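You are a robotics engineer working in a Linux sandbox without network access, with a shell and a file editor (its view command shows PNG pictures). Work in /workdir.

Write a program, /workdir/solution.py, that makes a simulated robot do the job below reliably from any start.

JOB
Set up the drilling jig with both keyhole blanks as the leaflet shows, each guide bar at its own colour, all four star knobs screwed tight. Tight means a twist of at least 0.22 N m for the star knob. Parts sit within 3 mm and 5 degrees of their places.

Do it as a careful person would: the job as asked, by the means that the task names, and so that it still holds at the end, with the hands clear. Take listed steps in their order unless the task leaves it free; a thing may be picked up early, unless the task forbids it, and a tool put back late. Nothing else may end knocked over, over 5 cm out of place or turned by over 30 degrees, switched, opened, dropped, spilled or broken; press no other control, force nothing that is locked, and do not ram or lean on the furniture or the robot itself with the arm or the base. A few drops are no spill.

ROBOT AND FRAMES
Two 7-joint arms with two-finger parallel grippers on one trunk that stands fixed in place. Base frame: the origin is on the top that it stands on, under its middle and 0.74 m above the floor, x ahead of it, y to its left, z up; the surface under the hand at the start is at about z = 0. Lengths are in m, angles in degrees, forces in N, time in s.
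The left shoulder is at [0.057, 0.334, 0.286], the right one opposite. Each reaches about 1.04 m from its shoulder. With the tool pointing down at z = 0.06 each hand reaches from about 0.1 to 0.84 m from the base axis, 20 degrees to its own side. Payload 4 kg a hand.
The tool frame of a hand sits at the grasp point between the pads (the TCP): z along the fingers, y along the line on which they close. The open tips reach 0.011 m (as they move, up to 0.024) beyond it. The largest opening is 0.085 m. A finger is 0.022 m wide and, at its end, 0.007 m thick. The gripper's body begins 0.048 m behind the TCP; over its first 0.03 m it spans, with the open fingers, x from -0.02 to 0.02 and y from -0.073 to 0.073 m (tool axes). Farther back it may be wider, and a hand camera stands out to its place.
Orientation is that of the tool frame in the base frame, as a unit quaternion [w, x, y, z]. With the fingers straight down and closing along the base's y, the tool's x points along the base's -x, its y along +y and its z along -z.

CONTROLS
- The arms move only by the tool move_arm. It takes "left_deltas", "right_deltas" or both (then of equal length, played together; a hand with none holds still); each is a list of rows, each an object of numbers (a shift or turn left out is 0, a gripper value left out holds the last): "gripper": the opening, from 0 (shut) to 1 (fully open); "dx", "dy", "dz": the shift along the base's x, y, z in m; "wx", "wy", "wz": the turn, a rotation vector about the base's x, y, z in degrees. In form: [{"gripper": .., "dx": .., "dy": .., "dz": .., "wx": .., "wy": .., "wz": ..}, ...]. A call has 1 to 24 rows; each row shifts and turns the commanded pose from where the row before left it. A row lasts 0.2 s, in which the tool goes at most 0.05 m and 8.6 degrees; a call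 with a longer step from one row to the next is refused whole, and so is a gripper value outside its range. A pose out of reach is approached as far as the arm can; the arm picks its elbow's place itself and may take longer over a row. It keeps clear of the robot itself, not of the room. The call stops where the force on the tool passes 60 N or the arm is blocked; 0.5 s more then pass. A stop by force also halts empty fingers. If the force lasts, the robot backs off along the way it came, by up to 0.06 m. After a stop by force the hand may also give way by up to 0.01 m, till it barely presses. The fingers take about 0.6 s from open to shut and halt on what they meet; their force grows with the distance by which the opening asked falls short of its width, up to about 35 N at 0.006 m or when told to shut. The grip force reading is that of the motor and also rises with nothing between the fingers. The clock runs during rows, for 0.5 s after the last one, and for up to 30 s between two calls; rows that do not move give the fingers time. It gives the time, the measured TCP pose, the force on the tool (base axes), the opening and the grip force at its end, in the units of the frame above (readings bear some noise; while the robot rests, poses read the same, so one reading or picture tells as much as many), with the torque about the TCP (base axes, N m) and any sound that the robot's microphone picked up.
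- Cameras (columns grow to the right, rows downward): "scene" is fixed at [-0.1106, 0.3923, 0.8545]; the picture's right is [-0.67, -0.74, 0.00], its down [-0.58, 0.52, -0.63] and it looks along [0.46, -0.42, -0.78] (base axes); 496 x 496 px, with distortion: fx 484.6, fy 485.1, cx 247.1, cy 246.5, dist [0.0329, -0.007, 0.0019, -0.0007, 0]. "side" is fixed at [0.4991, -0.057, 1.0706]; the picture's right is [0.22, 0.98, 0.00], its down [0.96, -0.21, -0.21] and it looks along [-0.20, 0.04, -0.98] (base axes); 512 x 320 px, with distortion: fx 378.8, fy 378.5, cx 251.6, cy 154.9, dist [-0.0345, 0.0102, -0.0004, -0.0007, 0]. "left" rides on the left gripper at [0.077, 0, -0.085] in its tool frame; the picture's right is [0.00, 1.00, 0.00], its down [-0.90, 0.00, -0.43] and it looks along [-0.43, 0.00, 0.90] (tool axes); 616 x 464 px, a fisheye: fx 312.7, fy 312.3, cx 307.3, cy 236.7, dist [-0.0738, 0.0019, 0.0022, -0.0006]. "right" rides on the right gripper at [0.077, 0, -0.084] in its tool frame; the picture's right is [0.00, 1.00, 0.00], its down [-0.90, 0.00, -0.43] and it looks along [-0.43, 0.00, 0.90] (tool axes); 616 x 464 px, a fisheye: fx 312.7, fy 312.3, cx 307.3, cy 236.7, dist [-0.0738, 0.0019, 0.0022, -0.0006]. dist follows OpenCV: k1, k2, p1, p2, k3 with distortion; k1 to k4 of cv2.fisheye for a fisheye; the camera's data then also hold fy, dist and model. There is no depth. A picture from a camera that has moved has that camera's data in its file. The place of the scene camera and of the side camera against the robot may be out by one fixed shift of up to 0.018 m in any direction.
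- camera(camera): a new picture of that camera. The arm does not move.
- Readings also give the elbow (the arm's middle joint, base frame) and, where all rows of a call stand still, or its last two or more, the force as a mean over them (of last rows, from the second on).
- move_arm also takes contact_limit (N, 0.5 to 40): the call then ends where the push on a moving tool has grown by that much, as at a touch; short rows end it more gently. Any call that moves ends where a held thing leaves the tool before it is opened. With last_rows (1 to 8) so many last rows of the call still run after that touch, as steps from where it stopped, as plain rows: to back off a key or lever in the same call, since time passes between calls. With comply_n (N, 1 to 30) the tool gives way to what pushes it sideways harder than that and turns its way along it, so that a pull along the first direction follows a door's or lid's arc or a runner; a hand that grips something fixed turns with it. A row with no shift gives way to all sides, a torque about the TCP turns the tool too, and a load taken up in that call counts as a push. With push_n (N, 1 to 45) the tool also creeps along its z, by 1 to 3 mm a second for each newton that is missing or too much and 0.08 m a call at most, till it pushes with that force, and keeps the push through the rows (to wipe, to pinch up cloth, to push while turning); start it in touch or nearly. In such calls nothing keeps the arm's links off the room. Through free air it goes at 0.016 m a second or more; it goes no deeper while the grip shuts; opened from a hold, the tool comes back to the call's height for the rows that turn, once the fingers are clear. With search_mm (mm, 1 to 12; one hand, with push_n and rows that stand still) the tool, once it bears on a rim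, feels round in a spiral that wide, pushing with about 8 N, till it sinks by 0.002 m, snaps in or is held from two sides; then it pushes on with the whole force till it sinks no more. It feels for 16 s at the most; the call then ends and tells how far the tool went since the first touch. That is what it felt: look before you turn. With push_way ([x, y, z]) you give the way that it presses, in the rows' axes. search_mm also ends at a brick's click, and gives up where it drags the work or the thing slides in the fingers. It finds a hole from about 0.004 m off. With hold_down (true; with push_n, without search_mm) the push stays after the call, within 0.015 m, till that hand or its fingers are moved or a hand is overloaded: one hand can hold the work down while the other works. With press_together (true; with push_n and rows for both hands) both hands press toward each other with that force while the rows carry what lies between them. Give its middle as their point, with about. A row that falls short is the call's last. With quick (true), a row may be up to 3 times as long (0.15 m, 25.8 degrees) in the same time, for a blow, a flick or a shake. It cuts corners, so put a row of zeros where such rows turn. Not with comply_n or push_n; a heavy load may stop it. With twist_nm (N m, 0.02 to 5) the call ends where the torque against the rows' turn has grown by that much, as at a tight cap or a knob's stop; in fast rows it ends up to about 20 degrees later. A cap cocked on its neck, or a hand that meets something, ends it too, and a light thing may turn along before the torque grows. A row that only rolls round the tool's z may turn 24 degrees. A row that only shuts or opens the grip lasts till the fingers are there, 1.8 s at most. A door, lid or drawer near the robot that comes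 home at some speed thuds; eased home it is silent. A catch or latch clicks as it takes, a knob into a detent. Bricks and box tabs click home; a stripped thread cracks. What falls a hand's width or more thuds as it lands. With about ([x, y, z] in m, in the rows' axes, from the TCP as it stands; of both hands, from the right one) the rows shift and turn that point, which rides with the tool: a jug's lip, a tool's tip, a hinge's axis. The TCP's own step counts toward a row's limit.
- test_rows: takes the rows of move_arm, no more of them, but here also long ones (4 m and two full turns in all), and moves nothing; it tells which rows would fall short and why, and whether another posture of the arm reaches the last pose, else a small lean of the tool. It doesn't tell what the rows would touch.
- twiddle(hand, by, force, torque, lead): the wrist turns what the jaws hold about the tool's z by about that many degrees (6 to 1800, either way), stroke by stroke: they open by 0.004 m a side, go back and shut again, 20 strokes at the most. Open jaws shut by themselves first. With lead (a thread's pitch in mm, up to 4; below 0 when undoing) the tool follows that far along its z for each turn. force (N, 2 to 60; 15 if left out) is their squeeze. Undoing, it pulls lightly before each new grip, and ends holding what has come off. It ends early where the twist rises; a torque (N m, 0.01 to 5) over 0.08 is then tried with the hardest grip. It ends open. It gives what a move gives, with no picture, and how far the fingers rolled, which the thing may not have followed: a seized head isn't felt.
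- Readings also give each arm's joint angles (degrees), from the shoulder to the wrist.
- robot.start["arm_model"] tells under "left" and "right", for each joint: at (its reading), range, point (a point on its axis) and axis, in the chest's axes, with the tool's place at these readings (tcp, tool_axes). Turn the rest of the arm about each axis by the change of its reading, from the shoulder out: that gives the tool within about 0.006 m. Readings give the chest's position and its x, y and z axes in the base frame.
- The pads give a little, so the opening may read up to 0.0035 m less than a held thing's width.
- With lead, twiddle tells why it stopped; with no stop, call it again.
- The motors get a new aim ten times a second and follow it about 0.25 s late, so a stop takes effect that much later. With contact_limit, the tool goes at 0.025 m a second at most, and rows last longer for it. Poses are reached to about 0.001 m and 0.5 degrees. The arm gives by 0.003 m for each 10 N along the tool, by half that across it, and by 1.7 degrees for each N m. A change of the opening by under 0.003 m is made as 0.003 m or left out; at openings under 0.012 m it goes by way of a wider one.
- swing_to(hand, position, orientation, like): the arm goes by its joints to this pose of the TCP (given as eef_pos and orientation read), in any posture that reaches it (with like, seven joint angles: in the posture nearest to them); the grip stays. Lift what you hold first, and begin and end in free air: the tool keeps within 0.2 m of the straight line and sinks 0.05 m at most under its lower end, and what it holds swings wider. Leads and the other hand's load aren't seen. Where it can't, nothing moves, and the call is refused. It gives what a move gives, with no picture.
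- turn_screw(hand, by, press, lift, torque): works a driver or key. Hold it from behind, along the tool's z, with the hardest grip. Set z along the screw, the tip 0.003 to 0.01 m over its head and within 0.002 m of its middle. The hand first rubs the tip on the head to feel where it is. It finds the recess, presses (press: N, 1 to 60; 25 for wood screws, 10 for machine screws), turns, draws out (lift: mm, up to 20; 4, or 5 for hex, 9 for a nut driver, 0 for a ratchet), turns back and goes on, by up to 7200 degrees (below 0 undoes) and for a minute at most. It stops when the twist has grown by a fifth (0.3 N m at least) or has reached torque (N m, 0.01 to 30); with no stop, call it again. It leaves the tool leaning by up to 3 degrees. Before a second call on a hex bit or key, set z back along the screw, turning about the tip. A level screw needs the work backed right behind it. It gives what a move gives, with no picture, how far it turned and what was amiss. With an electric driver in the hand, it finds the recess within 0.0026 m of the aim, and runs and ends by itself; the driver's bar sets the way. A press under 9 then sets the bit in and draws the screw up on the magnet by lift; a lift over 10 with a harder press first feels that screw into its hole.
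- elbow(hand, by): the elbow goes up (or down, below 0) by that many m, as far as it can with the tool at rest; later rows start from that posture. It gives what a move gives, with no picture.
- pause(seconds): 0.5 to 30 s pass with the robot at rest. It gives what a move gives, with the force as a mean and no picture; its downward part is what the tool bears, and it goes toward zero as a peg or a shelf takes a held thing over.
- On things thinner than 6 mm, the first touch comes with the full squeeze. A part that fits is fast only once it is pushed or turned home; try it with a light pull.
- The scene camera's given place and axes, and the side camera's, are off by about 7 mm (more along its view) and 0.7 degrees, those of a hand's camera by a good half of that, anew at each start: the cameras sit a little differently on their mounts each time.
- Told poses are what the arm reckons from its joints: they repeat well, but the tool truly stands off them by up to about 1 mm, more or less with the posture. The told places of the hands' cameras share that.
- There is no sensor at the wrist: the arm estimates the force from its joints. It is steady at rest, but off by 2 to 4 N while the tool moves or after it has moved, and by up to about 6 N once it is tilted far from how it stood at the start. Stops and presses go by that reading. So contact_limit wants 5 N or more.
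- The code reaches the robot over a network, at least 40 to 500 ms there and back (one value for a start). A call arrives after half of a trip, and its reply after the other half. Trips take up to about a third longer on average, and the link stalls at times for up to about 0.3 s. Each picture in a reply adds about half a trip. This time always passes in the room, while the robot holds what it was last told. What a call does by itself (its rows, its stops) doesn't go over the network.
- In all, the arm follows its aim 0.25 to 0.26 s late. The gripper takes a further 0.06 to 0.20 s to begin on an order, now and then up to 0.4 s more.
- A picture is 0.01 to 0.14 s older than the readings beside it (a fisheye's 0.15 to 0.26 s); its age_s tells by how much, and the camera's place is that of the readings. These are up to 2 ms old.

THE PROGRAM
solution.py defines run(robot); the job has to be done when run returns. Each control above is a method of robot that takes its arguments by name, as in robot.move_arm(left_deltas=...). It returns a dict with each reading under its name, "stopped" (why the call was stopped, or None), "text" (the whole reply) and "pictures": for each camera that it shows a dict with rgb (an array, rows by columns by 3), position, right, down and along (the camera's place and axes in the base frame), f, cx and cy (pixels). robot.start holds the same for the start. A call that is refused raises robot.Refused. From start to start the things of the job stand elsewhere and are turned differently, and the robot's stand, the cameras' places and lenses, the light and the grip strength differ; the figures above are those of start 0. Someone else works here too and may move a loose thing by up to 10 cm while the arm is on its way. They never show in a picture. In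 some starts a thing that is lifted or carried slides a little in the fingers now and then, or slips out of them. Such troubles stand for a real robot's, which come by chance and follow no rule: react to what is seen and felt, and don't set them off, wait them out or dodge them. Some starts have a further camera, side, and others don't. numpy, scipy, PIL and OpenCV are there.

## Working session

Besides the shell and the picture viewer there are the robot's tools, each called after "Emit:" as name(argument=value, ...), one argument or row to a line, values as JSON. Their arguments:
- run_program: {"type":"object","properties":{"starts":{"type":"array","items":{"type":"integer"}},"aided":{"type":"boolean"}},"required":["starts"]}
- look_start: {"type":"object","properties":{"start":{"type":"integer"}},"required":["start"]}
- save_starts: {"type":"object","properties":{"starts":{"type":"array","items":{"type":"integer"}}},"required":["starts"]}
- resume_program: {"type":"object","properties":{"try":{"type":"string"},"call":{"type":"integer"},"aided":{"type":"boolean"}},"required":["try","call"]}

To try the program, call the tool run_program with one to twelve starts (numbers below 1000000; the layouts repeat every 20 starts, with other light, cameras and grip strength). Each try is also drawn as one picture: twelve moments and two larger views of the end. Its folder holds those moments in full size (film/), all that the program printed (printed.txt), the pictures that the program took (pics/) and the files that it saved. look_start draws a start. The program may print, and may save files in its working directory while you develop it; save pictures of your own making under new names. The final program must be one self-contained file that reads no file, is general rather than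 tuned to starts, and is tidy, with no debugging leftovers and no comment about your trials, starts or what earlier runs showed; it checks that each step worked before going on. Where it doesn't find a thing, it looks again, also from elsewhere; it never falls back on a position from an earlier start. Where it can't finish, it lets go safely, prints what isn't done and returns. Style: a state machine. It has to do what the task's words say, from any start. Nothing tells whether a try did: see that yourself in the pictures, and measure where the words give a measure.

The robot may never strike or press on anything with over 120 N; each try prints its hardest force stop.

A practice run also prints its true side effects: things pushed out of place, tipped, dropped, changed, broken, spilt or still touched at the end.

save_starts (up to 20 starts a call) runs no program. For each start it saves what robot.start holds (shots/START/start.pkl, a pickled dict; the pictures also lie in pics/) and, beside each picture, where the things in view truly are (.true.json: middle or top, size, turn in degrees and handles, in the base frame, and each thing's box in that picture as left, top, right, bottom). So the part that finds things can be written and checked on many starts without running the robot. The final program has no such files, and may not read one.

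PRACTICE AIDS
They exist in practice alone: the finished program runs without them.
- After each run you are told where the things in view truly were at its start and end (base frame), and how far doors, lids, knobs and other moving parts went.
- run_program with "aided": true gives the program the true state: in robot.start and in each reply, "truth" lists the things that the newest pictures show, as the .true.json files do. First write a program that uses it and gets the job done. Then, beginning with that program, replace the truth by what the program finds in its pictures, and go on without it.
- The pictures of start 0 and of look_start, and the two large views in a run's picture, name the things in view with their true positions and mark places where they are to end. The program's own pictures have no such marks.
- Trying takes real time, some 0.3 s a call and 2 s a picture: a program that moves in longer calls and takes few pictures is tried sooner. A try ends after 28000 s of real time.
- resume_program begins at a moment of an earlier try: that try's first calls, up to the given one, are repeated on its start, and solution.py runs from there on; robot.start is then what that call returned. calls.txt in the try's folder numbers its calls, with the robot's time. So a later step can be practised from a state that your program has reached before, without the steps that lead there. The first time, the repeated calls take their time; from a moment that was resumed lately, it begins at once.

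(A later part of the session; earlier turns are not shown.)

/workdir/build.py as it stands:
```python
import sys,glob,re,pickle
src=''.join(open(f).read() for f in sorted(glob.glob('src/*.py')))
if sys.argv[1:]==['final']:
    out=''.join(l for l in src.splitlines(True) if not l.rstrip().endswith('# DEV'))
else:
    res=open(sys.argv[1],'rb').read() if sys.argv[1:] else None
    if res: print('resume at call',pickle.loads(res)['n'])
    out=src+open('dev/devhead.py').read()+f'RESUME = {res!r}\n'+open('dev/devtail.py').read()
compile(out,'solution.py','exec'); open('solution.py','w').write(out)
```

Emit:
run_program(
  starts=[0],
)

```text
start 0: the program ran to its end; ended at 394 s after 238 calls; force stops 0; side effects: jig strip is still touched; picture: runs/011_start0/film.png
truly, at the start (base frame, m): locating pin middle [0.462, 0.111, 0.028], turned -90.0 degrees; locating pin middle [0.462, 0.075, 0.028], turned -90.0 degrees; locating pin middle [0.462, 0.039, 0.028], turned -90.0 degrees; locating pin middle [0.498, 0.111, 0.028], turned -90.0 degrees; locating pin middle [0.498, 0.075, 0.028], turned -90.0 degrees; locating pin middle [0.498, 0.039, 0.028], turned -90.0 degrees; backing strip middle [0.209, -0.243, 0.005], turned 91.0 degrees; keyhole blank middle [0.3, 0.183, 0.023], turned -90.0 degrees; blue guide bar middle [0.342, -0.25, 0.014], turned -90.0 degrees; drill bush middle [0.414, 0.299, 0.011], turned -158.0 degrees; drill bush middle [0.437, -0.312, 0.011], turned 65.0 degrees; backing strip middle [0.27, -0.265, 0.005], turned -89.0 degrees; keyhole blank middle [0.3, 0.307, 0.023], turned 90.0 degrees; red guide bar middle [0.39, -0.255, 0.014], turned -90.0 degrees; drill bush middle [0.304, -0.213, 0.011], turned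 -100.0 degrees; drill bush middle [0.561, -0.274, 0.011], turned 125.0 degrees
truly, at the end (base frame, m): locating pin middle [0.386, -0.067, 0.028], turned -106.0 degrees; locating pin middle [0.385, -0.01, 0.028], turned -90.0 degrees; locating pin middle [0.386, 0.047, 0.028], turned -45.0 degrees; locating pin middle [0.244, -0.054, 0.028], turned -75.0 degrees; locating pin middle [0.243, -0.01, 0.028], turned -75.0 degrees; locating pin middle [0.244, 0.035, 0.028], turned -60.0 degrees; backing strip middle [0.36, -0.01, 0.056], turned 90.0 degrees; keyhole blank middle [0.3, 0.183, 0.023], turned -90.0 degrees; blue guide bar middle [0.342, -0.25, 0.014], turned -90.0 degrees; drill bush middle [0.414, 0.299, 0.011], turned -158.0 degrees; drill bush middle [0.437, -0.312, 0.011], turned 65.0 degrees; backing strip middle [0.27, -0.265, 0.005], turned -89.0 degrees; keyhole blank middle [0.3, 0.307, 0.023], turned 90.0 degrees; red guide bar middle [0.39, -0.255, 0.014], turned -90.0 degrees; drill bush middle [0.304, -0.213, 0.011], turned -100.0 degrees; drill bush middle [0.561, -0.274, 0.011], turned 125.0 degrees
l 139
   pin block [478.7 74.7 -0.3][-0.0 -0.0 0.1] 0.96 edge 1.00 86
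   star knob at [417.8 108.8] 0.59 top 0.72 side 0.70
   plan right cost 0.0 grip [0.0 0.0 52.1][-0.0 -0.0 -120.0]
   again [0.3 -0.6 0.0][-0.0 -0.0 0.2] 1.00 48
   gripped 7.9 off [0.5 -0.0 0.6][-0.1 -0.1 -0.2] then [-0.1 0.3 -0.3][0.0 0.0 0.0]
   plate [0.6 0.5 0.2][-0.0 -0.1 0.1] at seat [0.5 0.3 0.1] 0.96 146; held [0.0 0.0 0.0][0.0 0.0 0.0] [0.0 0.0 0.0] 0.00 7
   down [0.1 0.0 -0.2] [0.0 -0.3 0.4] F [-0.2 -0.6  1.4] True
   check [-0.8 -0.7 0.0][0.0 -0.0 0.0] 0.58 12
== 4 locating pin call 163
   pin block [478.7 74.7 -0.6][-0.0 -0.0 0.2] 0.97 edge 1.00 86
   star knob at [444.7 185.7] 0.79 top 0.76 side 0.79
   star knob at [417.7 108.7] 0.59 top 0.73 side 0.68
   plan right cost 0.0 grip [0.0 0.0 52.1][-0.0 -0.0 -120.0]
   again [0.4 -0.7 0.0][0.0 -0.0 0.2] 0.95 22
   gripped 7.9 off [-0.5 -0.1 0.8][0.1 0.3 0.1] then [0.1 0.1 -0.3][0.0 0.0 0.0]
   plate [0.1 0.1 0.0][-0.0 -0.1 0.1] at seat [0.1 0.0 -0.0] 0.95 262; held [0.0 0.0 -0.0][0.0 0.0 -0.0] [0.0 0.0 0.0] 0.00 6
   down 0.1 -0.2 -0.0] [0.2 0.2 0.1] F [-0.5 -1.2  0.4] True
   check [0.3 1.5 -0.0][-0.0 0.0 -0.0] 0.75 12
== 5 locating pin call 187
   pin block [478.7 74.6 -0.4][-0.0 -0.0 0.2] 0.97 edge 1.00 86
   star knob at [444.6 185.6] 0.80 top 0.78 side 0.79
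   star knob at [417.6 109.6] 0.57 top 0.72 side 0.68
   plan right cost 0.0 grip [0.0 0.0 52.1][-0.0 -0.0 -120.0]
   again [0.7 -0.8 0.0][0.0 -0.0 -0.0] 0.94 18
   gripped 7.9 off [0.4 0.3 0.6][0.1 -0.1 0.0] then [0.0 0.1 -0.3][0.1 0.1 -0.0]
   plate [-0.3 0.2 -0.1][0.0 -0.1 0.0] at seat [-0.3 0.1 -0.1] 0.87 222; held [0.0 -0.0 -0.0][-0.0 -0.0 -0.0] [0.0 0.0 0.0] 0.00 7
   down 0.1 -0.0 -0.2] [-0.2 -0.6 0.5] F [-0.9  0.3  1.5] True
   check [-0.1 1.2 -0.0][-0.0 -0.0 -0.0] 0.83 12
== 6 backing strip call 211
   backing strip [268.4 -264.6 0.0][-0.0 -0.0 1.7] 0.84 edge 1.00 109
   backing strip [207.2 -242.9 -0.1][0.0 -0.0 1.7] 0.84 edge 0.99 156
   plan left cost 4.5 grip [-0.0 -22.0 25.1][0.0 -0.0 90.0]
   again [2.2 0.9 0.1][0.1 0.0 0.1] 0.99 149
   gripped 29.9 off [-0.5 -0.3 0.1][-0.1 0.1 0.0] then [0.8 -0.1 -0.3][0.0 0.0 0.0]
   plate [1.1 -0.4 1.1][-0.0 -0.0 -0.0] at seat [1.1 -0.4 1.1] 0.85 172; held [-0.7 -0.4 0.7][0.1 -0.5 -0.2] [0.3 0.9 -0.5] 0.66 83
   down ][0.3 0.1 0.1] [0.8 0.1 48.9] F [-0.1 -0.7 -0.4] True
   searched [-2.6 -0.3 32.8] F [ 0.5 -0.4 -0.1]
   down [-2.6 -0.5 32.8] F [1.2 0.9 1.4] True
SEAT: the backing strip doesn't go home
left 14 cpu 42
```

```bash
cd /workdir && ls && wc -l src/*.py dev/*.py build.py && cat src/1_geometry.py src/2_models.py
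```

```text
build.py
dev
pics
runs
shots
solution.py
src
start0
truth.py
  144 src/1_geometry.py
  144 src/2_models.py
  223 src/3_picture.py
  182 src/4_finding.py
  160 src/5_arm.py
  228 src/6_cell.py
   80 src/7_grips.py
  270 src/8_job.py
   52 dev/ba.py
   19 dev/ba2.py
   38 dev/ba3.py
   26 dev/base0.py
   61 dev/cam.py
   25 dev/devhead.py
   35 dev/devtail.py
   22 dev/lib.py
   24 dev/main_survey.py
    3 dev/ov.py
    3 dev/t1.py
   14 dev/t10.py
   12 dev/t11.py
    8 dev/t12.py
   14 dev/t2.py
    8 dev/t3.py
   12 dev/t4.py
   10 dev/t5.py
   10 dev/t6.py
   17 dev/t7.py
    9 dev/t8.py
   13 dev/t9.py
   20 dev/truth.py
    9 build.py
 1895 total
"""Set up the drilling jig as its leaflet shows.

A state machine takes the leaflet's steps in order: locating pins, backing
strips, keyhole blanks, guide bars, drill bushes, star knobs.  Every part is
found with a hand camera, measured again just before it is gripped, lined up
with the jig in a picture that shows both, seated by feel and then checked.

Lengths are in m and angles in radians; shapes are written in mm.  A pose is a
4 x 4 matrix.  A part's own frame lies in the middle of its underside, z up.
"""
import itertools
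from collections import namedtuple
from dataclasses import dataclass
from enum import Enum, auto
from functools import lru_cache

import cv2
import numpy as np
from scipy import ndimage, optimize
from scipy.spatial.transform import Rotation

MM = 1e-3
DEG = np.pi / 180
UP = np.array([0.0, 0.0, 1.0])


# ---------------------------------------------------------------- geometry

def pose(position=(0, 0, 0), rotation=np.eye(3)):
    T = np.eye(4)
    T[:3, :3], T[:3, 3] = rotation, position
    return T


def shift(x=0.0, y=0.0, z=0.0):
    return pose((x, y, z))


def turn(x=0.0, y=0.0, z=0.0):
    return pose(rotation=cv2.Rodrigues(np.array([x, y, z], float))[0])


def planar(x, y, yaw=0.0, z=0.0):
    return shift(x, y, z) @ turn(z=yaw)


def inverse(T):
    return pose(-T[:3, :3].T @ T[:3, 3], T[:3, :3].T)


def apply(T, points):
    return np.asarray(points) @ T[:3, :3].T + T[:3, 3]


def nudged(T, step):
    """The pose after a small shift and turn in its own frame."""
    return T @ shift(*step[:3]) @ turn(*step[3:])


def rotation_between(A, B):
    """The rotation vector, in base axes, that takes pose A to pose B."""
    return Rotation.from_matrix(B[:3, :3] @ A[:3, :3].T).as_rotvec()


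def heading(T):
    """The turn of a pose about the vertical, read from its y axis."""
    return np.arctan2(-T[0, 1], T[1, 1])


def wrap(angle, period=2 * np.pi):
    return (angle + period / 2) % period - period / 2


def apart(A, B):
    """The level distance between two poses."""
    return np.hypot(*(A[:2, 3] - B[:2, 3]))


def is_upright(T):
    return T[2, 2] > 0.9


def unit(v):
    return v / (np.linalg.norm(v, axis=-1, keepdims=True) + 1e-12)


class Box:
    """A box, or with `disc` an upright cylinder, for clearance and sight tests."""

    def __init__(self, T, half, disc=False):
        self.T, self.half, self.disc = T, np.asarray(half, float), disc

    @classmethod
    def span(cls, x, y, z, disc=False):
        low, high = np.sort(np.array([x, y, z], float) * MM).T
        return cls(pose((low + high) / 2), (high - low) / 2, disc)

    def at(self, T):
        return Box(T @ self.T, self.half, self.disc)

    def grown(self, by):
        return Box(self.T, self.half + by, self.disc)

    def local(self, points):
        return (points - self.T[:3, 3]) @ self.T[:3, :3]

    def distance(self, points):
        q = np.abs(self.local(points))
        if self.disc:
            q = np.stack([np.hypot(q[:, 0], q[:, 1]), q[:, 2]], axis=1) - self.half[1:]
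        else:
            q = q - self.half
        return np.linalg.norm(np.maximum(q, 0), axis=1) + np.minimum(q.max(axis=1), 0)

    def hides(self, eye, points, margin=1 * MM):
        """Which of the points this box covers as seen from `eye`."""
        start = self.local(eye)
        way = self.local(points) - start + 1e-12
        a, b = (-self.half - margin - start) / way, (self.half + margin - start) / way
        enter, leave = np.minimum(a, b).max(axis=-1), np.maximum(a, b).min(axis=-1)
        return (enter < leave) & (enter < 1) & (leave > 0)

    def rims(self):
        """Points round both ends of a cylinder."""
        angle = np.arange(48) * np.pi / 12
        return apply(self.T, np.c_[np.cos(angle), np.sin(angle), np.repeat([-1, 1], 24)] * self.half)

    def skin(self, pitch):
        """Points all over the surface, about `pitch` apart."""
        x, y, z = (np.linspace(-1, 1, int(np.ceil(2 * h / pitch)) + 1) for h in self.half)
        grid = np.array(list(itertools.product(x, y, z)))
        grid = grid[np.abs(grid).max(axis=1) == 1]
        if self.disc:
            grid[:, :2] = unit(grid[:, :2]) * np.abs(grid[:, :2]).max(axis=1, keepdims=True)
        return apply(self.T, grid * self.half)


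def cylinder(radius, z, x=0.0, y=0.0):
    return Box.span((x - radius, x + radius), (y - radius, y + radius), z, disc=True)


def placed(boxes, T):
    return [box.at(T) for box in boxes]


# ---------------------------------------------------------------- what things look like

# Directions in RGB along which the inside of an outline exceeds its outside.
RED, BLUE, WOOD = np.array([0.8, -0.45, -0.4]), np.array([-0.75, -0.3, 0.55]), np.array([0.85, 0.4, -0.3])
GOLD, LIGHT = np.array([0.7, 0.3, -0.65]), np.array([0.65, 0.6, 0.45])

# Points along edges, with outward normals, colour steps, and whether a side face can lie beyond.
Edges = namedtuple("Edges", "points normals tones walled")


def joined(*edges):
    return Edges(*(np.concatenate(column) for column in zip(*edges)))


def circle(radius, x=0.0, y=0.0, corners=24):
    angle = np.arange(corners) * 2 * np.pi / corners
    return np.c_[x + radius * np.cos(angle), y + radius * np.sin(angle)]


def rectangle(half_x, half_y, x=0.0, y=0.0):
    return np.array([[-1, -1], [1, -1], [1, 1], [-1, 1]]) * [half_x, half_y] + np.array([x, y], float)


def widened(outline, by):
    return cv2.convexHull((outline[:, None] + circle(by, corners=8)).reshape(-1, 2).astype(np.float32))[:, 0]


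def mirrored(half):
    """The outline whose left half, from +x round to -x, is given."""
    return np.array(half + [(x, -y) for x, y in reversed(half)], float)


def outline_edges(outline, z, tone, walled=False, pitch=4.0):
    """Edges along an anticlockwise outline at height z."""
    points, normals = [], []
    for a, b in zip(outline, np.roll(outline, -1, axis=0)):
        count = max(1, int(np.linalg.norm(b - a) / pitch))
        points += [np.r_[a + (b - a) * (i + 0.5) / count, z] * MM for i in range(count)]
        normals += [np.cross(np.r_[unit(b - a), 0], UP)] * count
    return Edges(np.array(points), np.array(normals), np.tile(tone, (len(points), 1)),
                 np.full(len(points), walled))


def hole_edges(centres, radius, z, tone=LIGHT):
    return joined(*(outline_edges(circle(radius, x, y), z, -tone) for x, y in centres))


@dataclass(eq=False)
class Kind:
    name: str
    colour: str             # the colour class that marks it
    outline: np.ndarray     # of its top face, mm
    height: float
    period: float           # the turn that maps it on itself, 0 if it is round
    edges: Edges
    solids: list


def prism(name, colour, tone, outline, height, period, *marks, solids=None):
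    low, high = outline.min(axis=0), outline.max(axis=0)
    solids = solids or [Box.span((low[0], high[0]), (low[1], high[1]), (0, height))]
    edges = joined(outline_edges(outline, height, tone, walled=True), *marks)
    return Kind(name, colour, outline, height * MM, period, edges, solids)


# The jig's plate: x points to its red end.
PLATE_TOP = 18.0
ROW = {"red": 47.0, "blue": -47.0}
STUD_Y, STUD_TOP = 82.0, 68.0
STUDS = [(x, side * STUD_Y) for x in ROW.values() for side in (1, -1)]
PIN_HOLES = [(71.45, 56.85), (71.35, 0.0), (71.45, -56.85), (-70.1, 44.6), (-71.9, 0.0), (-70.1, -44.6)]
BUSH_Y = {"red": 45.2, "blue": 37.0}
PATCHES = [(colour, rectangle(21, 22.85, x, side * 85.1)) for colour, x in ROW.items() for side in (1, -1)]
PLATE = prism("plate", "grey", LIGHT, rectangle(97.1, 109.8), PLATE_TOP, 2 * np.pi,
              hole_edges(PIN_HOLES, 4.05, PLATE_TOP),
              *(outline_edges(patch, PLATE_TOP, RED if colour == "red" else BLUE) for colour, patch in PATCHES))
STUD_SOLIDS = [cylinder(4, (PLATE_TOP, STUD_TOP), x, y) for x, y in STUDS]

# Round the work, in the plate's frame: the wall behind the leaflet, and the table's far ends, where anything may stand.
WALL = Box.span((450, 1000), (-1500, 1500), (0, 1500))
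FAR_ENDS = [Box.span((-600, 450), (side * 660, side * 1500), (0, 150)) for side in (1, -1)]
WORK_AREA = Box.span((-420, 380), (-580, 580), (-100, 100))
LEAFLET_LEAN = turn(y=-61 * DEG)

RACK_TOP = 18.0     # the blanks lie on a rack

# The block in which the pins stand.
PIN_SEATS = [(x, y) for x in (-18.0, 18.0) for y in (-36.0, 0.0, 36.0)]
PIN_BLOCK = prism("pin block", "wood", WOOD, rectangle(34, 52), 18, np.pi)
PIN_SINK = 13.0     # how deep a pin stands in the block, and in the plate

STUD_HOLES = [(0, STUD_Y), (0, -STUD_Y)]
PIN = prism("locating pin", "grey", LIGHT, circle(3.4), 46, 0, solids=[cylinder(4, (0, 46))])
STRIP = prism("backing strip", "wood", WOOD, rectangle(15, 95.1), 10, np.pi, hole_edges(STUD_HOLES, 4.5, 10))
KEYHOLE = mirrored([(19.4, 2), (17.7, 6.1), (14.1, 9.7), (10, 11.3), (6, 11.3), (2, 9.9), (-4.5, 6.05),
                    (-9.5, 6.05), (-9.8, 12), (-22.5, 0.2)])
BLANK = prism("keyhole blank", "wood", WOOD,
              mirrored([(66.2, 36.1), (80, 46), (80, 52.95), (-80, 39), (-80, 28), (-68, 18)]), 10, 2 * np.pi,
              outline_edges(KEYHOLE, 10, -WOOD, pitch=2.5))
BARS = {colour: prism(colour + " guide bar", colour, tone, rectangle(12.1, 95), 29, np.pi,
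                      hole_edges(STUD_HOLES, 4.5, 29, unit(tone + LIGHT)),
                      hole_edges([(0, BUSH_Y[colour]), (0, -BUSH_Y[colour])], 5.2, 29, unit(tone + 0.3 * LIGHT)))
        for colour, tone in (("red", RED), ("blue", BLUE))}
BUSH = prism("drill bush", "gold", GOLD, circle(7.7), 21, 0, solids=[cylinder(5, (0, 9)), cylinder(8, (9, 21))])
STAR = circle(1, corners=48) * (14.3 + 2.0 * np.cos(np.arange(48) * np.pi / 4))[:, None]
KNOB = prism("star knob", "dark", -LIGHT, STAR, 28, np.pi / 3, solids=[cylinder(9, (0, 15)), cylinder(16.3, (15, 28))])


def resting(kind, radius, middle):
    """How a small part can rest on a level surface: upright, on its side, or upside down."""
    return [np.eye(4), shift(z=radius * MM) @ turn(y=np.pi / 2) @ shift(z=-middle * MM),
            shift(z=kind.height) @ turn(y=np.pi)]


RESTS = {BUSH: resting(BUSH, 8, 15), KNOB: resting(KNOB, 14.3, 21.5)}


# ---------------------------------------------------------------- the robot's own shape

FULL_OPENING = 0.085
POINTING_DOWN = turn(y=np.pi)
CAMERA_AT = np.array([0.077, 0.0, -0.085])
TRUNK = [cylinder(50, (0, 100)), Box.span((-124, 70), (-37, 37), (97, 125)),
         cylinder(20, (0, 900)).at(shift(-0.012, 0, 0.115) @ turn(y=-13.4 * DEG))]


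def tip_reach(opening):
    """How far the fingertips stand beyond the TCP."""
    return np.sqrt(0.05715 ** 2 - (opening / 2 - 0.0052) ** 2) - 0.0330


def finger_boxes(opening):
    face, tip = opening / 2 / MM, tip_reach(opening) / MM
    links = [(11, (0, 7), (tip - 38, tip)), (11, (7, 14), (tip - 40, tip - 6.5)),
             (15, (-1, 32), (tip - 56, tip - 38)), (20, (-4, min(40, 73 - face)), (-48, tip - 54))]
    return [Box.span((-x, x), side * (face + np.array(y)), z) for x, y, z in links for side in (1, -1)]


PALM = Box.span((-20, 20), (-73, 73), (-100, -48))
HAND_BODY = [PALM, cylinder(40, (-150, -100)), cylinder(47, (-310, -150)),
             Box.span((-58, -30), (-21, 21), (-126, -86)), Box.span((40, 97), (-18, 18), (-128, -80)),
             Box.span((30, 92), (-47, 47), (-185, -133))]
```

```bash
cd /workdir && cat src/3_picture.py src/4_finding.py
```

```text
# ---------------------------------------------------------------- pictures

Fit = namedtuple("Fit", "pose score count")


def ramp(value, low, high):
    return np.clip((value - low) / (high - low), 0, 1)


class Picture:
    """One picture, with its camera's pose corrected by the mount found in calibration."""

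    def __init__(self, data, mount=np.eye(4), grey=np.zeros(3), hand=()):
        axes = Rotation.from_matrix(np.array([data["right"], data["down"], data["along"]]).T)
        self.told = pose(data["position"], axes.as_matrix())
        self.T = self.told @ mount
        self.focal = np.array([data["f"], data.get("fy", data["f"])])
        self.centre = np.array([data["cx"], data["cy"]])
        self.dist = list(data.get("dist", [])) + [0.0] * 5
        self.fisheye = data.get("model") == "fisheye"
        self.image = cv2.GaussianBlur(np.asarray(data["rgb"], np.float32), (0, 0), 0.7)
        self.grey = grey            # the log colour of neutral grey in this camera
        self.hand = list(hand)      # the boxes of the hand that stand in the picture
        self._classes = None

    @property
    def eye(self):
        return self.T[:3, 3]

    def project(self, points):
        x, y, z = np.moveaxis((points - self.eye) @ self.T[:3, :3], -1, 0)
        k = self.dist
        if self.fisheye:
            r = np.hypot(x, y) + 1e-12
            a = np.arctan2(r, z)
            scale = a * np.polyval([k[3], k[2], k[1], k[0], 1], a * a) / r
            u, v = x * scale, y * scale
        else:
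            x, y = np.clip([x / np.maximum(z, 1e-3), y / np.maximum(z, 1e-3)], -1.5, 1.5)
            r2 = x * x + y * y
            scale = np.polyval([k[4], k[1], k[0], 1], r2)
            u = x * scale + 2 * k[2] * x * y + k[3] * (r2 + 2 * x * x)
            v = y * scale + 2 * k[3] * x * y + k[2] * (r2 + 2 * y * y)
        return np.stack([u, v], axis=-1) * self.focal + self.centre

    def shows(self, points, blockers=()):
        """Which points lie in the picture and are covered neither by the hand nor by `blockers`."""
        pixel = self.project(points)
        size = np.array(self.image.shape[1::-1])
        seen = ((pixel > 3) & (pixel < size - 4)).all(axis=-1)
        if self.fisheye:
            seen &= np.linalg.norm((pixel - self.centre) / self.focal, axis=-1) < 0.94
        for box in self.hand + list(blockers):
            seen &= ~box.hides(self.eye, points)
        return seen

    def sample(self, image, pixels):
        pixels = pixels.astype(np.float32)
        return cv2.remap(image, pixels[..., 0], pixels[..., 1], cv2.INTER_LINEAR, borderMode=cv2.BORDER_REPLICATE)

    def colour_at(self, points):
        """The median log colour at those of the points that are in view."""
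        pixels = self.project(points[self.shows(points)])
        return np.median(np.log(self.sample(self.image, pixels[None])[0] + 6), axis=0)

    def share(self, colour, points):
        return self.sample(self.classes()[colour], self.project(points)[None]).mean()

    def regrade(self, grey):
        self.grey, self._classes = grey, None

    def classes(self):
        """How much each pixel belongs to each colour class; also its log brightness against the mat."""
        if self._classes is None:
            log = np.log(self.image + 6) - self.grey
            red, blue = log[..., 0] - log[..., 1], log[..., 2] - log[..., 1]
            warm, light = red - blue, log.mean(axis=2)
            mat = (warm < -0.07) & (warm > -0.35) & (self.image[..., 2] > 30)
            light = light - np.median(light[mat] if mat.any() else light)
            hue = cv2.GaussianBlur(warm, (0, 0), 1.0)
            self._classes = {
                "red": ramp(red, 0.5, 0.75),
                "blue": ramp(-warm, 0.42, 0.62),
                "wood": ramp(warm, 0.1, 0.24) * ramp(-red, -0.6, -0.45) * ramp(blue, -0.7, -0.5),
                "gold": ramp(-blue, 0.5, 0.8) * ramp(-red, -0.8, -0.6),
                "paper": ramp(light, 0.2, 0.45) * ramp(warm, -0.1, -0.02),
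                "dark": ramp(hue, -0.09, 0.0) * ramp(-hue, -0.26, -0.16) * ramp(-light, -0.2, 0.1),
                "mat": ramp(-hue, 0.03, 0.08) * ramp(hue, -0.42, -0.32),
                "light": light,
                "warm": warm,
            }
        return self._classes

    def find_edges(self, edges, T, reach, blockers=()):
        """For the model's edge points in view: those points, the pixel of the nearby edge, its normal, and whether there is one."""
        points, normals = apply(T, edges.points), edges.normals @ T[:3, :3].T
        facing = (normals * unit(self.eye - points)).sum(axis=1) > 0.03
        use = self.shows(points, blockers) & ~(edges.walled & facing)
        points, normals = points[use], normals[use]
        if not use.any():
            return points, points[:, :2], points[:, :2], use[use]
        pixel = self.project(points)
        along = self.project(points + MM * np.cross(T[:3, 2], normals)) - pixel
        across = unit(along[:, ::-1] * [1, -1])
        across *= np.sign(((self.project(points + MM * normals) - pixel) * across).sum(axis=1))[:, None]
        steps = np.arange(-reach - 1.5, reach + 1.51, 0.5)
        profile = self.sample(self.image, pixel[:, None] + steps[:, None] * across[:, None])
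        profile = (profile * edges.tones[use][:, None]).sum(axis=2)
        drop, steps = profile[:, :-4] - profile[:, 4:], steps[2:-2]
        best = (drop * (1 - 0.4 * (steps / steps[-1]) ** 2))[:, 1:-1].argmax(axis=1) + 1
        before, peak, after = (drop[np.arange(len(best)), best + i] for i in (-1, 0, 1))
        offset = steps[best] + 0.25 * (before - after) / np.minimum(before - 2 * peak + after, -1e-6)
        found = (peak > 4) & (np.abs(offset - steps[best]) < 0.6)
        return edges.points[use], pixel + np.where(found, offset, 0)[:, None] * across, across, found

    def misfit(self, marks, T):
        points, pixel, across, found = marks
        return ((self.project(apply(T, points)) - pixel) * across).sum(axis=1)[found]

    def fit(self, edges, start, spread, reaches=(7, 4, 2, 2), blockers=(), frame=None):
        """Move a model from `start` on to the edges in the picture.

        `spread` says how freely it may shift and turn in its own axes, or in those of `frame`.
        """
        frame = start if frame is None else frame
        spread, step, inside = np.asarray(spread, float), np.zeros(6), inverse(frame) @ start

        def moved(by):
            return nudged(frame, by) @ inside

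        for reach in reaches:
            marks = self.find_edges(edges, moved(step), reach, blockers)
            if marks[3].sum() < 6:
                return Fit(start, 0.0, len(marks[3]))
            slope = np.stack([self.misfit(marks, moved(step + 1e-5 * axis)) for axis in np.eye(6)], axis=1)
            error = self.misfit(marks, moved(step))
            slope = (slope - error[:, None]) / 1e-5
            change = np.zeros(6)
            for _ in range(6):
                weight = 2.0 / (1 + ((error + slope @ change) / max(0.4, reach / 4)) ** 2)
                change = np.linalg.solve((slope.T * weight) @ slope + np.diag(spread ** -2),
                                         -(slope.T * weight) @ error - step / spread ** 2)
            step += change
        good = np.abs(self.misfit(marks, moved(step))) < 1.0
        return Fit(moved(step), good.sum() / len(marks[3]), len(marks[3]))


class Grid:
    """A level, square lattice of points; index (i, j) runs along the base's x and y."""

    def __init__(self, centre, half, pitch):
        self.pitch, count = pitch, int(half / pitch)
        self.corner = np.asarray(centre[:2]) - count * pitch
        line = np.arange(2 * count + 1) * pitch
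        self.xy = self.corner + np.stack(np.meshgrid(line, line, indexing="ij"), axis=-1)

    def points(self, z):
        return np.dstack([self.xy, np.full(self.xy.shape[:2], z)])

    def lay(self, picture, z, *colours, blockers=()):
        """The picture's colour classes as they fall on the plane at height z, then where it shows that plane."""
        points = self.points(z)
        pixels = picture.project(points)
        return [picture.sample(picture.classes()[colour], pixels) for colour in colours] + [picture.shows(points, blockers)]

    def stencil(self, outlines, yaw, half):
        """A kernel that is 1 inside the turned outlines."""
        count = int(half * MM / self.pitch) + 1
        kernel = np.zeros((2 * count + 1,) * 2, np.uint8)
        for outline in outlines:
            corners = outline @ turn(z=yaw)[:2, :2].T * MM / self.pitch + count
            cv2.fillPoly(kernel, [np.round(corners[:, ::-1] * 16).astype(np.int32)], 1, shift=4)
        return kernel.astype(np.float32)

    def match(self, layers, yaws):
        """Slide and turn a pattern over the lattice; gives the best score and turn at each point.

        Each layer is a map of +1, -1 or 0 (unseen), the outlines where it should be +1, and those where it should be -1.
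        """
        half = max(np.linalg.norm(outline, axis=1).max() for _, on, off in layers for outline in on + off)
        scores = []
        for yaw in yaws:
            score = 0
            for signs, on, off in layers:
                inside = self.stencil(on, yaw, half)
                outside = self.stencil(off, yaw, half) * (1 - inside)
                kernel = inside / inside.sum() - outside / outside.sum()
                score = score + cv2.filter2D(signs, -1, kernel, borderType=cv2.BORDER_CONSTANT)
            scores.append(score / (2 * len(layers)))
        return np.max(scores, axis=0), yaws[np.argmax(scores, axis=0)]

    def trace(self, picture, z, outline, yaws, blockers=()):
        """Like match, by how well the picture's edges run along an outline, whichever of their sides is the lighter."""
        light, warm, seen = self.lay(picture, z, "light", "warm", blockers=blockers)
        blur = 0.9 * np.linalg.norm(self.points(z).mean(axis=(0, 1)) - picture.eye) / picture.focal[0] / self.pitch
        slopes = [(ndimage.gaussian_filter(layer, blur, order=(1, 0)) + 1j * ndimage.gaussian_filter(layer, blur, order=(0, 1)))
                  * blur for layer in (light, warm)]
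        field = sum(slope ** 2 for slope in slopes) / (sum(np.abs(slope) ** 2 for slope in slopes) + 0.02 ** 2) * seen
        edges, count = outline_edges(outline, 0, LIGHT, pitch=0.25), int(np.abs(outline).max() * 1.2 * MM / self.pitch) + 2
        scores = []
        for yaw in yaws:
            points, normals = apply(turn(z=yaw), edges.points), apply(turn(z=yaw), edges.normals)
            kernel = np.zeros((2 * count + 1,) * 2, complex)
            np.add.at(kernel, tuple(np.round(points[:, :2] / self.pitch).astype(int).T + count),
                      (normals[:, 0] + 1j * normals[:, 1]) ** 2 / len(points))
            scores.append(sum(cv2.filter2D(part(field), -1, part(kernel)) for part in (np.real, np.imag)))
        return np.max(scores, axis=0), yaws[np.argmax(scores, axis=0)]

    def peaks(self, score, yaw, least, spacing):
        """Scores and poses of the local maxima, best first."""
        tops = np.argwhere((score > least) & (score == ndimage.maximum_filter(score, 5)))
        kept = []
        for i, j in sorted(tops, key=lambda top: -score[tuple(top)]):
            T = planar(*self.xy[i, j], yaw[i, j])
            if all(apart(T, other) > spacing for _, other in kept):
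                kept.append((float(score[i, j]), T))
        return kept


def signed(share, seen):
    return ((2 * share - 1) * seen).astype(np.float32)


# ---------------------------------------------------------------- finding things

def spot_plate(picture, grid):
    """Scores and rough poses of the plate, from its red and blue patches."""
    *shares, seen = grid.lay(picture, PLATE_TOP * MM, *ROW)
    layers = [(signed(share, seen), [patch for c, patch in PATCHES if c == colour], [rectangle(45, 130, x)])
              for share, (colour, x) in zip(shares, ROW.items())]
    return grid.peaks(*grid.match(layers, np.arange(0, 360, 5) * DEG), 0.35, 0.1)[:1]


def measure_plate(picture, near):
    """The plate's pose in a hand camera's picture, with no trust in the camera's mount."""
    for _, rough in spot_plate(picture, Grid(near[:2, 3], 0.22, 2 * MM)):
        fit = picture.fit(PLATE.edges, rough, [10 * MM] * 3 + [0.015, 0.015, 0.1], (14, 8, 4, 2, 2), placed(STUD_SOLIDS, rough))
        if fit.score > 0.55 and fit.count > 100:
            return fit.pose
    return None


def solve_mount(views):
    """The camera's true place on its mount, and the plate's pose, from pictures of the plate around the wrist's axis."""
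    marks = [picture.find_edges(PLATE.edges, T, 2, placed(STUD_SOLIDS, T)) for picture, T in views]
    first = views[0][1]
    start = planar(*first[:2, 3], heading(first))
    spread = np.array([3 * MM] * 3 + [0.005] * 3 + [1, 1, 0.5 * MM, 0.0015, 0.0015, 1])

    def errors(step, softness):
        result = []
        for (picture, _), mark in zip(views, marks):
            picture.T = nudged(picture.told, step[:6])
            result.append(picture.misfit(mark, nudged(start, step[6:])))
        result = np.concatenate(result)
        return np.r_[np.sign(result) * np.sqrt(np.log1p((result / softness) ** 2)) * softness, step / spread]

    step = np.zeros(12)
    for softness in (10, 2, 0.5):
        step = optimize.least_squares(errors, step, x_scale=MM, args=(softness,)).x
    return nudged(np.eye(4), step[:6]), nudged(start, step[6:]), np.median(np.abs(errors(step, 10)[:-12]))


def best_seen(pictures, points, colour):
    """For each point, the most of a colour that any picture shows there."""
    return np.max([picture.sample(picture.classes()[colour], picture.project(points)) * picture.shows(points)
                   for picture in pictures], axis=0)


def find_leaflets(pictures, plate):
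    """Boxes for what leans along the wall: each long stretch that no picture shows to be bare."""
    xs, ys = np.arange(180, 270, 2.0), np.arange(-1000, 1000, 3.0)
    points = apply(plate, np.stack(np.meshgrid(xs, ys, [0], indexing="ij"), axis=-1)[:, :, 0] * MM)
    bare, paper = best_seen(pictures, points, "mat") > 0.7, best_seen(pictures, points, "paper") > 0.5
    covered = ndimage.binary_closing(bare[-5:].mean(axis=0) < 0.7, np.ones(3))
    boxes = []
    for (stretch,) in ndimage.find_objects(ndimage.label(covered)[0]):
        if np.ptp(ys[stretch]) > 100:
            foot = xs[np.argmax((paper & ~bare)[:, stretch].mean(axis=1) > 0.5)]
            box = Box.span((0, 335), (ys[stretch][0] - 3, ys[stretch][-1] + 3), (-150, 0))
            boxes.append(box.at(plate @ shift(foot * MM - 2 * MM) @ LEAFLET_LEAN))
    return boxes


def spot(kind, picture, grid, level, blockers, least):
    """Scores and rough poses of the things of a kind that stand at this level."""
    share, seen = grid.lay(picture, level + kind.height, kind.colour, blockers=blockers)
    outline = circle(14) if kind is KNOB else kind.outline
    layers = [(signed(share, seen), [outline], [widened(outline, 7)])]
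    yaws = np.zeros(1) if kind in (BUSH, KNOB) else np.arange(0, kind.period - 1e-6, 4 * DEG)
    spacing = 0.9 * np.ptp(outline, axis=0).min() * MM
    return [(score, shift(z=level) @ T) for score, T in grid.peaks(*grid.match(layers, yaws), least, spacing)]


def silhouette_fit(kind, picture, place, rest):
    """Slide and turn a small round part, in one of its resting poses, until its outline covers its colour best."""
    half = int(0.04 * picture.focal[0] / np.linalg.norm(place - picture.eye))
    corner = picture.project(place + 0.01 * UP) - half
    pixels = corner + np.stack(np.meshgrid(*[np.arange(0, 2 * half, 0.5)] * 2), axis=-1)
    share = picture.sample(picture.classes()[kind.colour], pixels)
    rims = [box.rims() for box in kind.solids]

    def cover(T):
        mask = np.zeros(share.shape, np.uint8)
        for rim in rims:
            hull = cv2.convexHull(np.round((picture.project(apply(T, rim)) - corner) * 32).astype(np.int32))
            cv2.fillConvexPoly(mask, hull, 1, shift=4)
        return mask

    def gain(step):
        return (2 * share - 1)[cover(planar(*step, z=place[2]) @ rest) > 0].sum()

    lying = abs(rest[2, 2]) < 0.5
    best = max((np.r_[place[:2], yaw] for yaw in np.arange(0, 360, 20 if lying else 360) * DEG), key=gain)
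    for size in (3, 1.5, 0.7, 0.3):
        moves = [sign * size * np.array(move) for sign in (1, -1) for move in [(MM, 0, 0), (0, MM, 0), (0, 0, 4 * DEG)][:2 + lying]]
        for _ in range(6):
            better = max([best] + [best + move for move in moves], key=gain)
            if better is best:
                break
            best = better
    T = planar(*best, z=place[2]) @ rest
    mask = cover(T)
    near = cv2.dilate(mask, np.ones((half // 4 * 2 + 1,) * 2, np.uint8))
    return Fit(T, float(share[mask > 0].sum() / (mask.sum() + share[near > mask].sum())), int(mask.sum()))


def traced(kind, picture, T, within):
    """The pose near T at which the top of a small upright part follows the picture's edges best."""
    grid = Grid(T[:3, 3], within + 0.022, 0.4 * MM)
    score, yaw = grid.trace(picture, T[2, 3] + kind.height, kind.outline, np.arange(0, kind.period or DEG, 2.5 * DEG))
    score[np.linalg.norm(grid.xy - T[:2, 3], axis=2) > within] = 0
    top = np.unravel_index(score.argmax(), score.shape)
    weight = np.maximum(score - 0.85 * score[top], 0) * (np.linalg.norm(grid.xy - grid.xy[top], axis=2) < 2 * MM) + 1e-12
    x, y = np.tensordot(weight, grid.xy, 2) / weight.sum()
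    spin = wrap(yaw[top] - heading(T), kind.period) if kind.period else 0.0
    return Fit(planar(x, y, heading(T) + spin, T[2, 3]), score[top], len(kind.outline))


def measure(kind, picture, T, within, blockers=()):
    """The exact pose of an upright thing that rests at most about `within` from T."""
    if kind is KNOB:
        return traced(kind, picture, T, within)
    reach = round(np.clip(within * picture.focal[0] / np.linalg.norm(T[:3, 3] - picture.eye), 4, 9))
    spread = [within, within, 0.6 * MM if kind.period else 0.05 * MM, 0.002, 0.002, 0.1 if kind.period else 1e-4]
    return picture.fit(kind.edges, T, spread, (reach, 4, 2, 2), blockers)


def find_pins(picture, block):
    """The pins that stand in the block: their tops are not wooden."""
    poses = [block @ shift(x * MM, y * MM, PIN_BLOCK.height - PIN_SINK * MM) for x, y in PIN_SEATS]
    return [T for T in poses if shows_pin(picture, T)]


def shows_pin(picture, T):
    top = apply(T, np.c_[circle(1.5 * MM, corners=8), np.full(8, PIN.height)])
    return picture.shows(top).all() and picture.share("wood", top) < 0.5


def examine(kind, picture, place, blockers):
    """The exact poses of the things of a kind that a close picture shows round a place, the nearest first."""
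    level = RACK_TOP * MM if kind is BLANK else 0.0
    poses = []
    if kind in RESTS:
        for _, T in spot(kind, picture, Grid(place, 0.14, MM), level, blockers, 0.35):
            top = traced(kind, picture, T, 8 * MM)
            side = silhouette_fit(kind, picture, T[:3, 3], RESTS[kind][1])
            note(f"   {kind.name} at {mm(T[:2, 3])} {_:.2f} top {top.score:.2f} side {side.score:.2f}")  # DEV
            if top.score > (0.55 if kind is KNOB else 0.75):
                poses.append(measure(kind, picture, top.pose, 2 * MM).pose)
            elif side.score > 0.7:
                poses.append(side.pose)
    else:
        for _, T in spot(kind, picture, Grid(place, 0.22, 2 * MM), level, blockers, 0.55):
            fit = max((measure(kind, picture, T @ turn(z=yaw), 6 * MM, blockers) for yaw in (0, np.pi)),
                      key=lambda fit: fit.score)
            note(f"   {kind.name} {show(fit.pose)} {_:.2f} edge {fit.score:.2f} {fit.count}")  # DEV
            if fit.score > 0.6 and fit.count > 0.25 * len(kind.edges.points):
                poses.append(fit.pose)
    return sorted(poses, key=lambda T: apart(T, pose(place)))


class Clutter:
    """The low things that stand round a place, as one picture from above shows them."""

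    # Colour class: two heights between which such things have upright sides, and their top.
    LAYERS = {"wood": (1, 10, 19), "red": (20, 29, 29), "blue": (20, 29, 29), "gold": (8, 15, 21)}

    def __init__(self, picture, centre, known):
        self.grid = Grid(centre, 0.2, 1.25 * MM)
        known = [box.grown(MM) for box in known]
        layers = [(~picture.shows(self.grid.points(0.01)), LOW_THINGS)]
        for colour, (low, high, top) in self.LAYERS.items():
            laid = [self.grid.lay(picture, z * MM, colour, blockers=known) for z in (low, high)]
            taken = np.all([(share > 0.5) & seen for share, seen in laid], axis=0)
            layers.append((ndimage.binary_opening(taken, np.ones((3, 3))), top * MM))
        self.layers = [((ndimage.distance_transform_edt(~np.pad(taken, 1, constant_values=True)) - 0.5) * self.grid.pitch, top)
                       for taken, top in layers]

    def distances(self, points):
        """The least distance from the points to each sort of thing."""
        index = ((points[:, :2] - self.grid.corner) / self.grid.pitch + 1).T
        return [np.hypot(np.maximum(ndimage.map_coordinates(gaps, index, order=1, mode="nearest"), 0),
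                         np.maximum(points[:, 2] - top, 0)).min() for gaps, top in self.layers]
```

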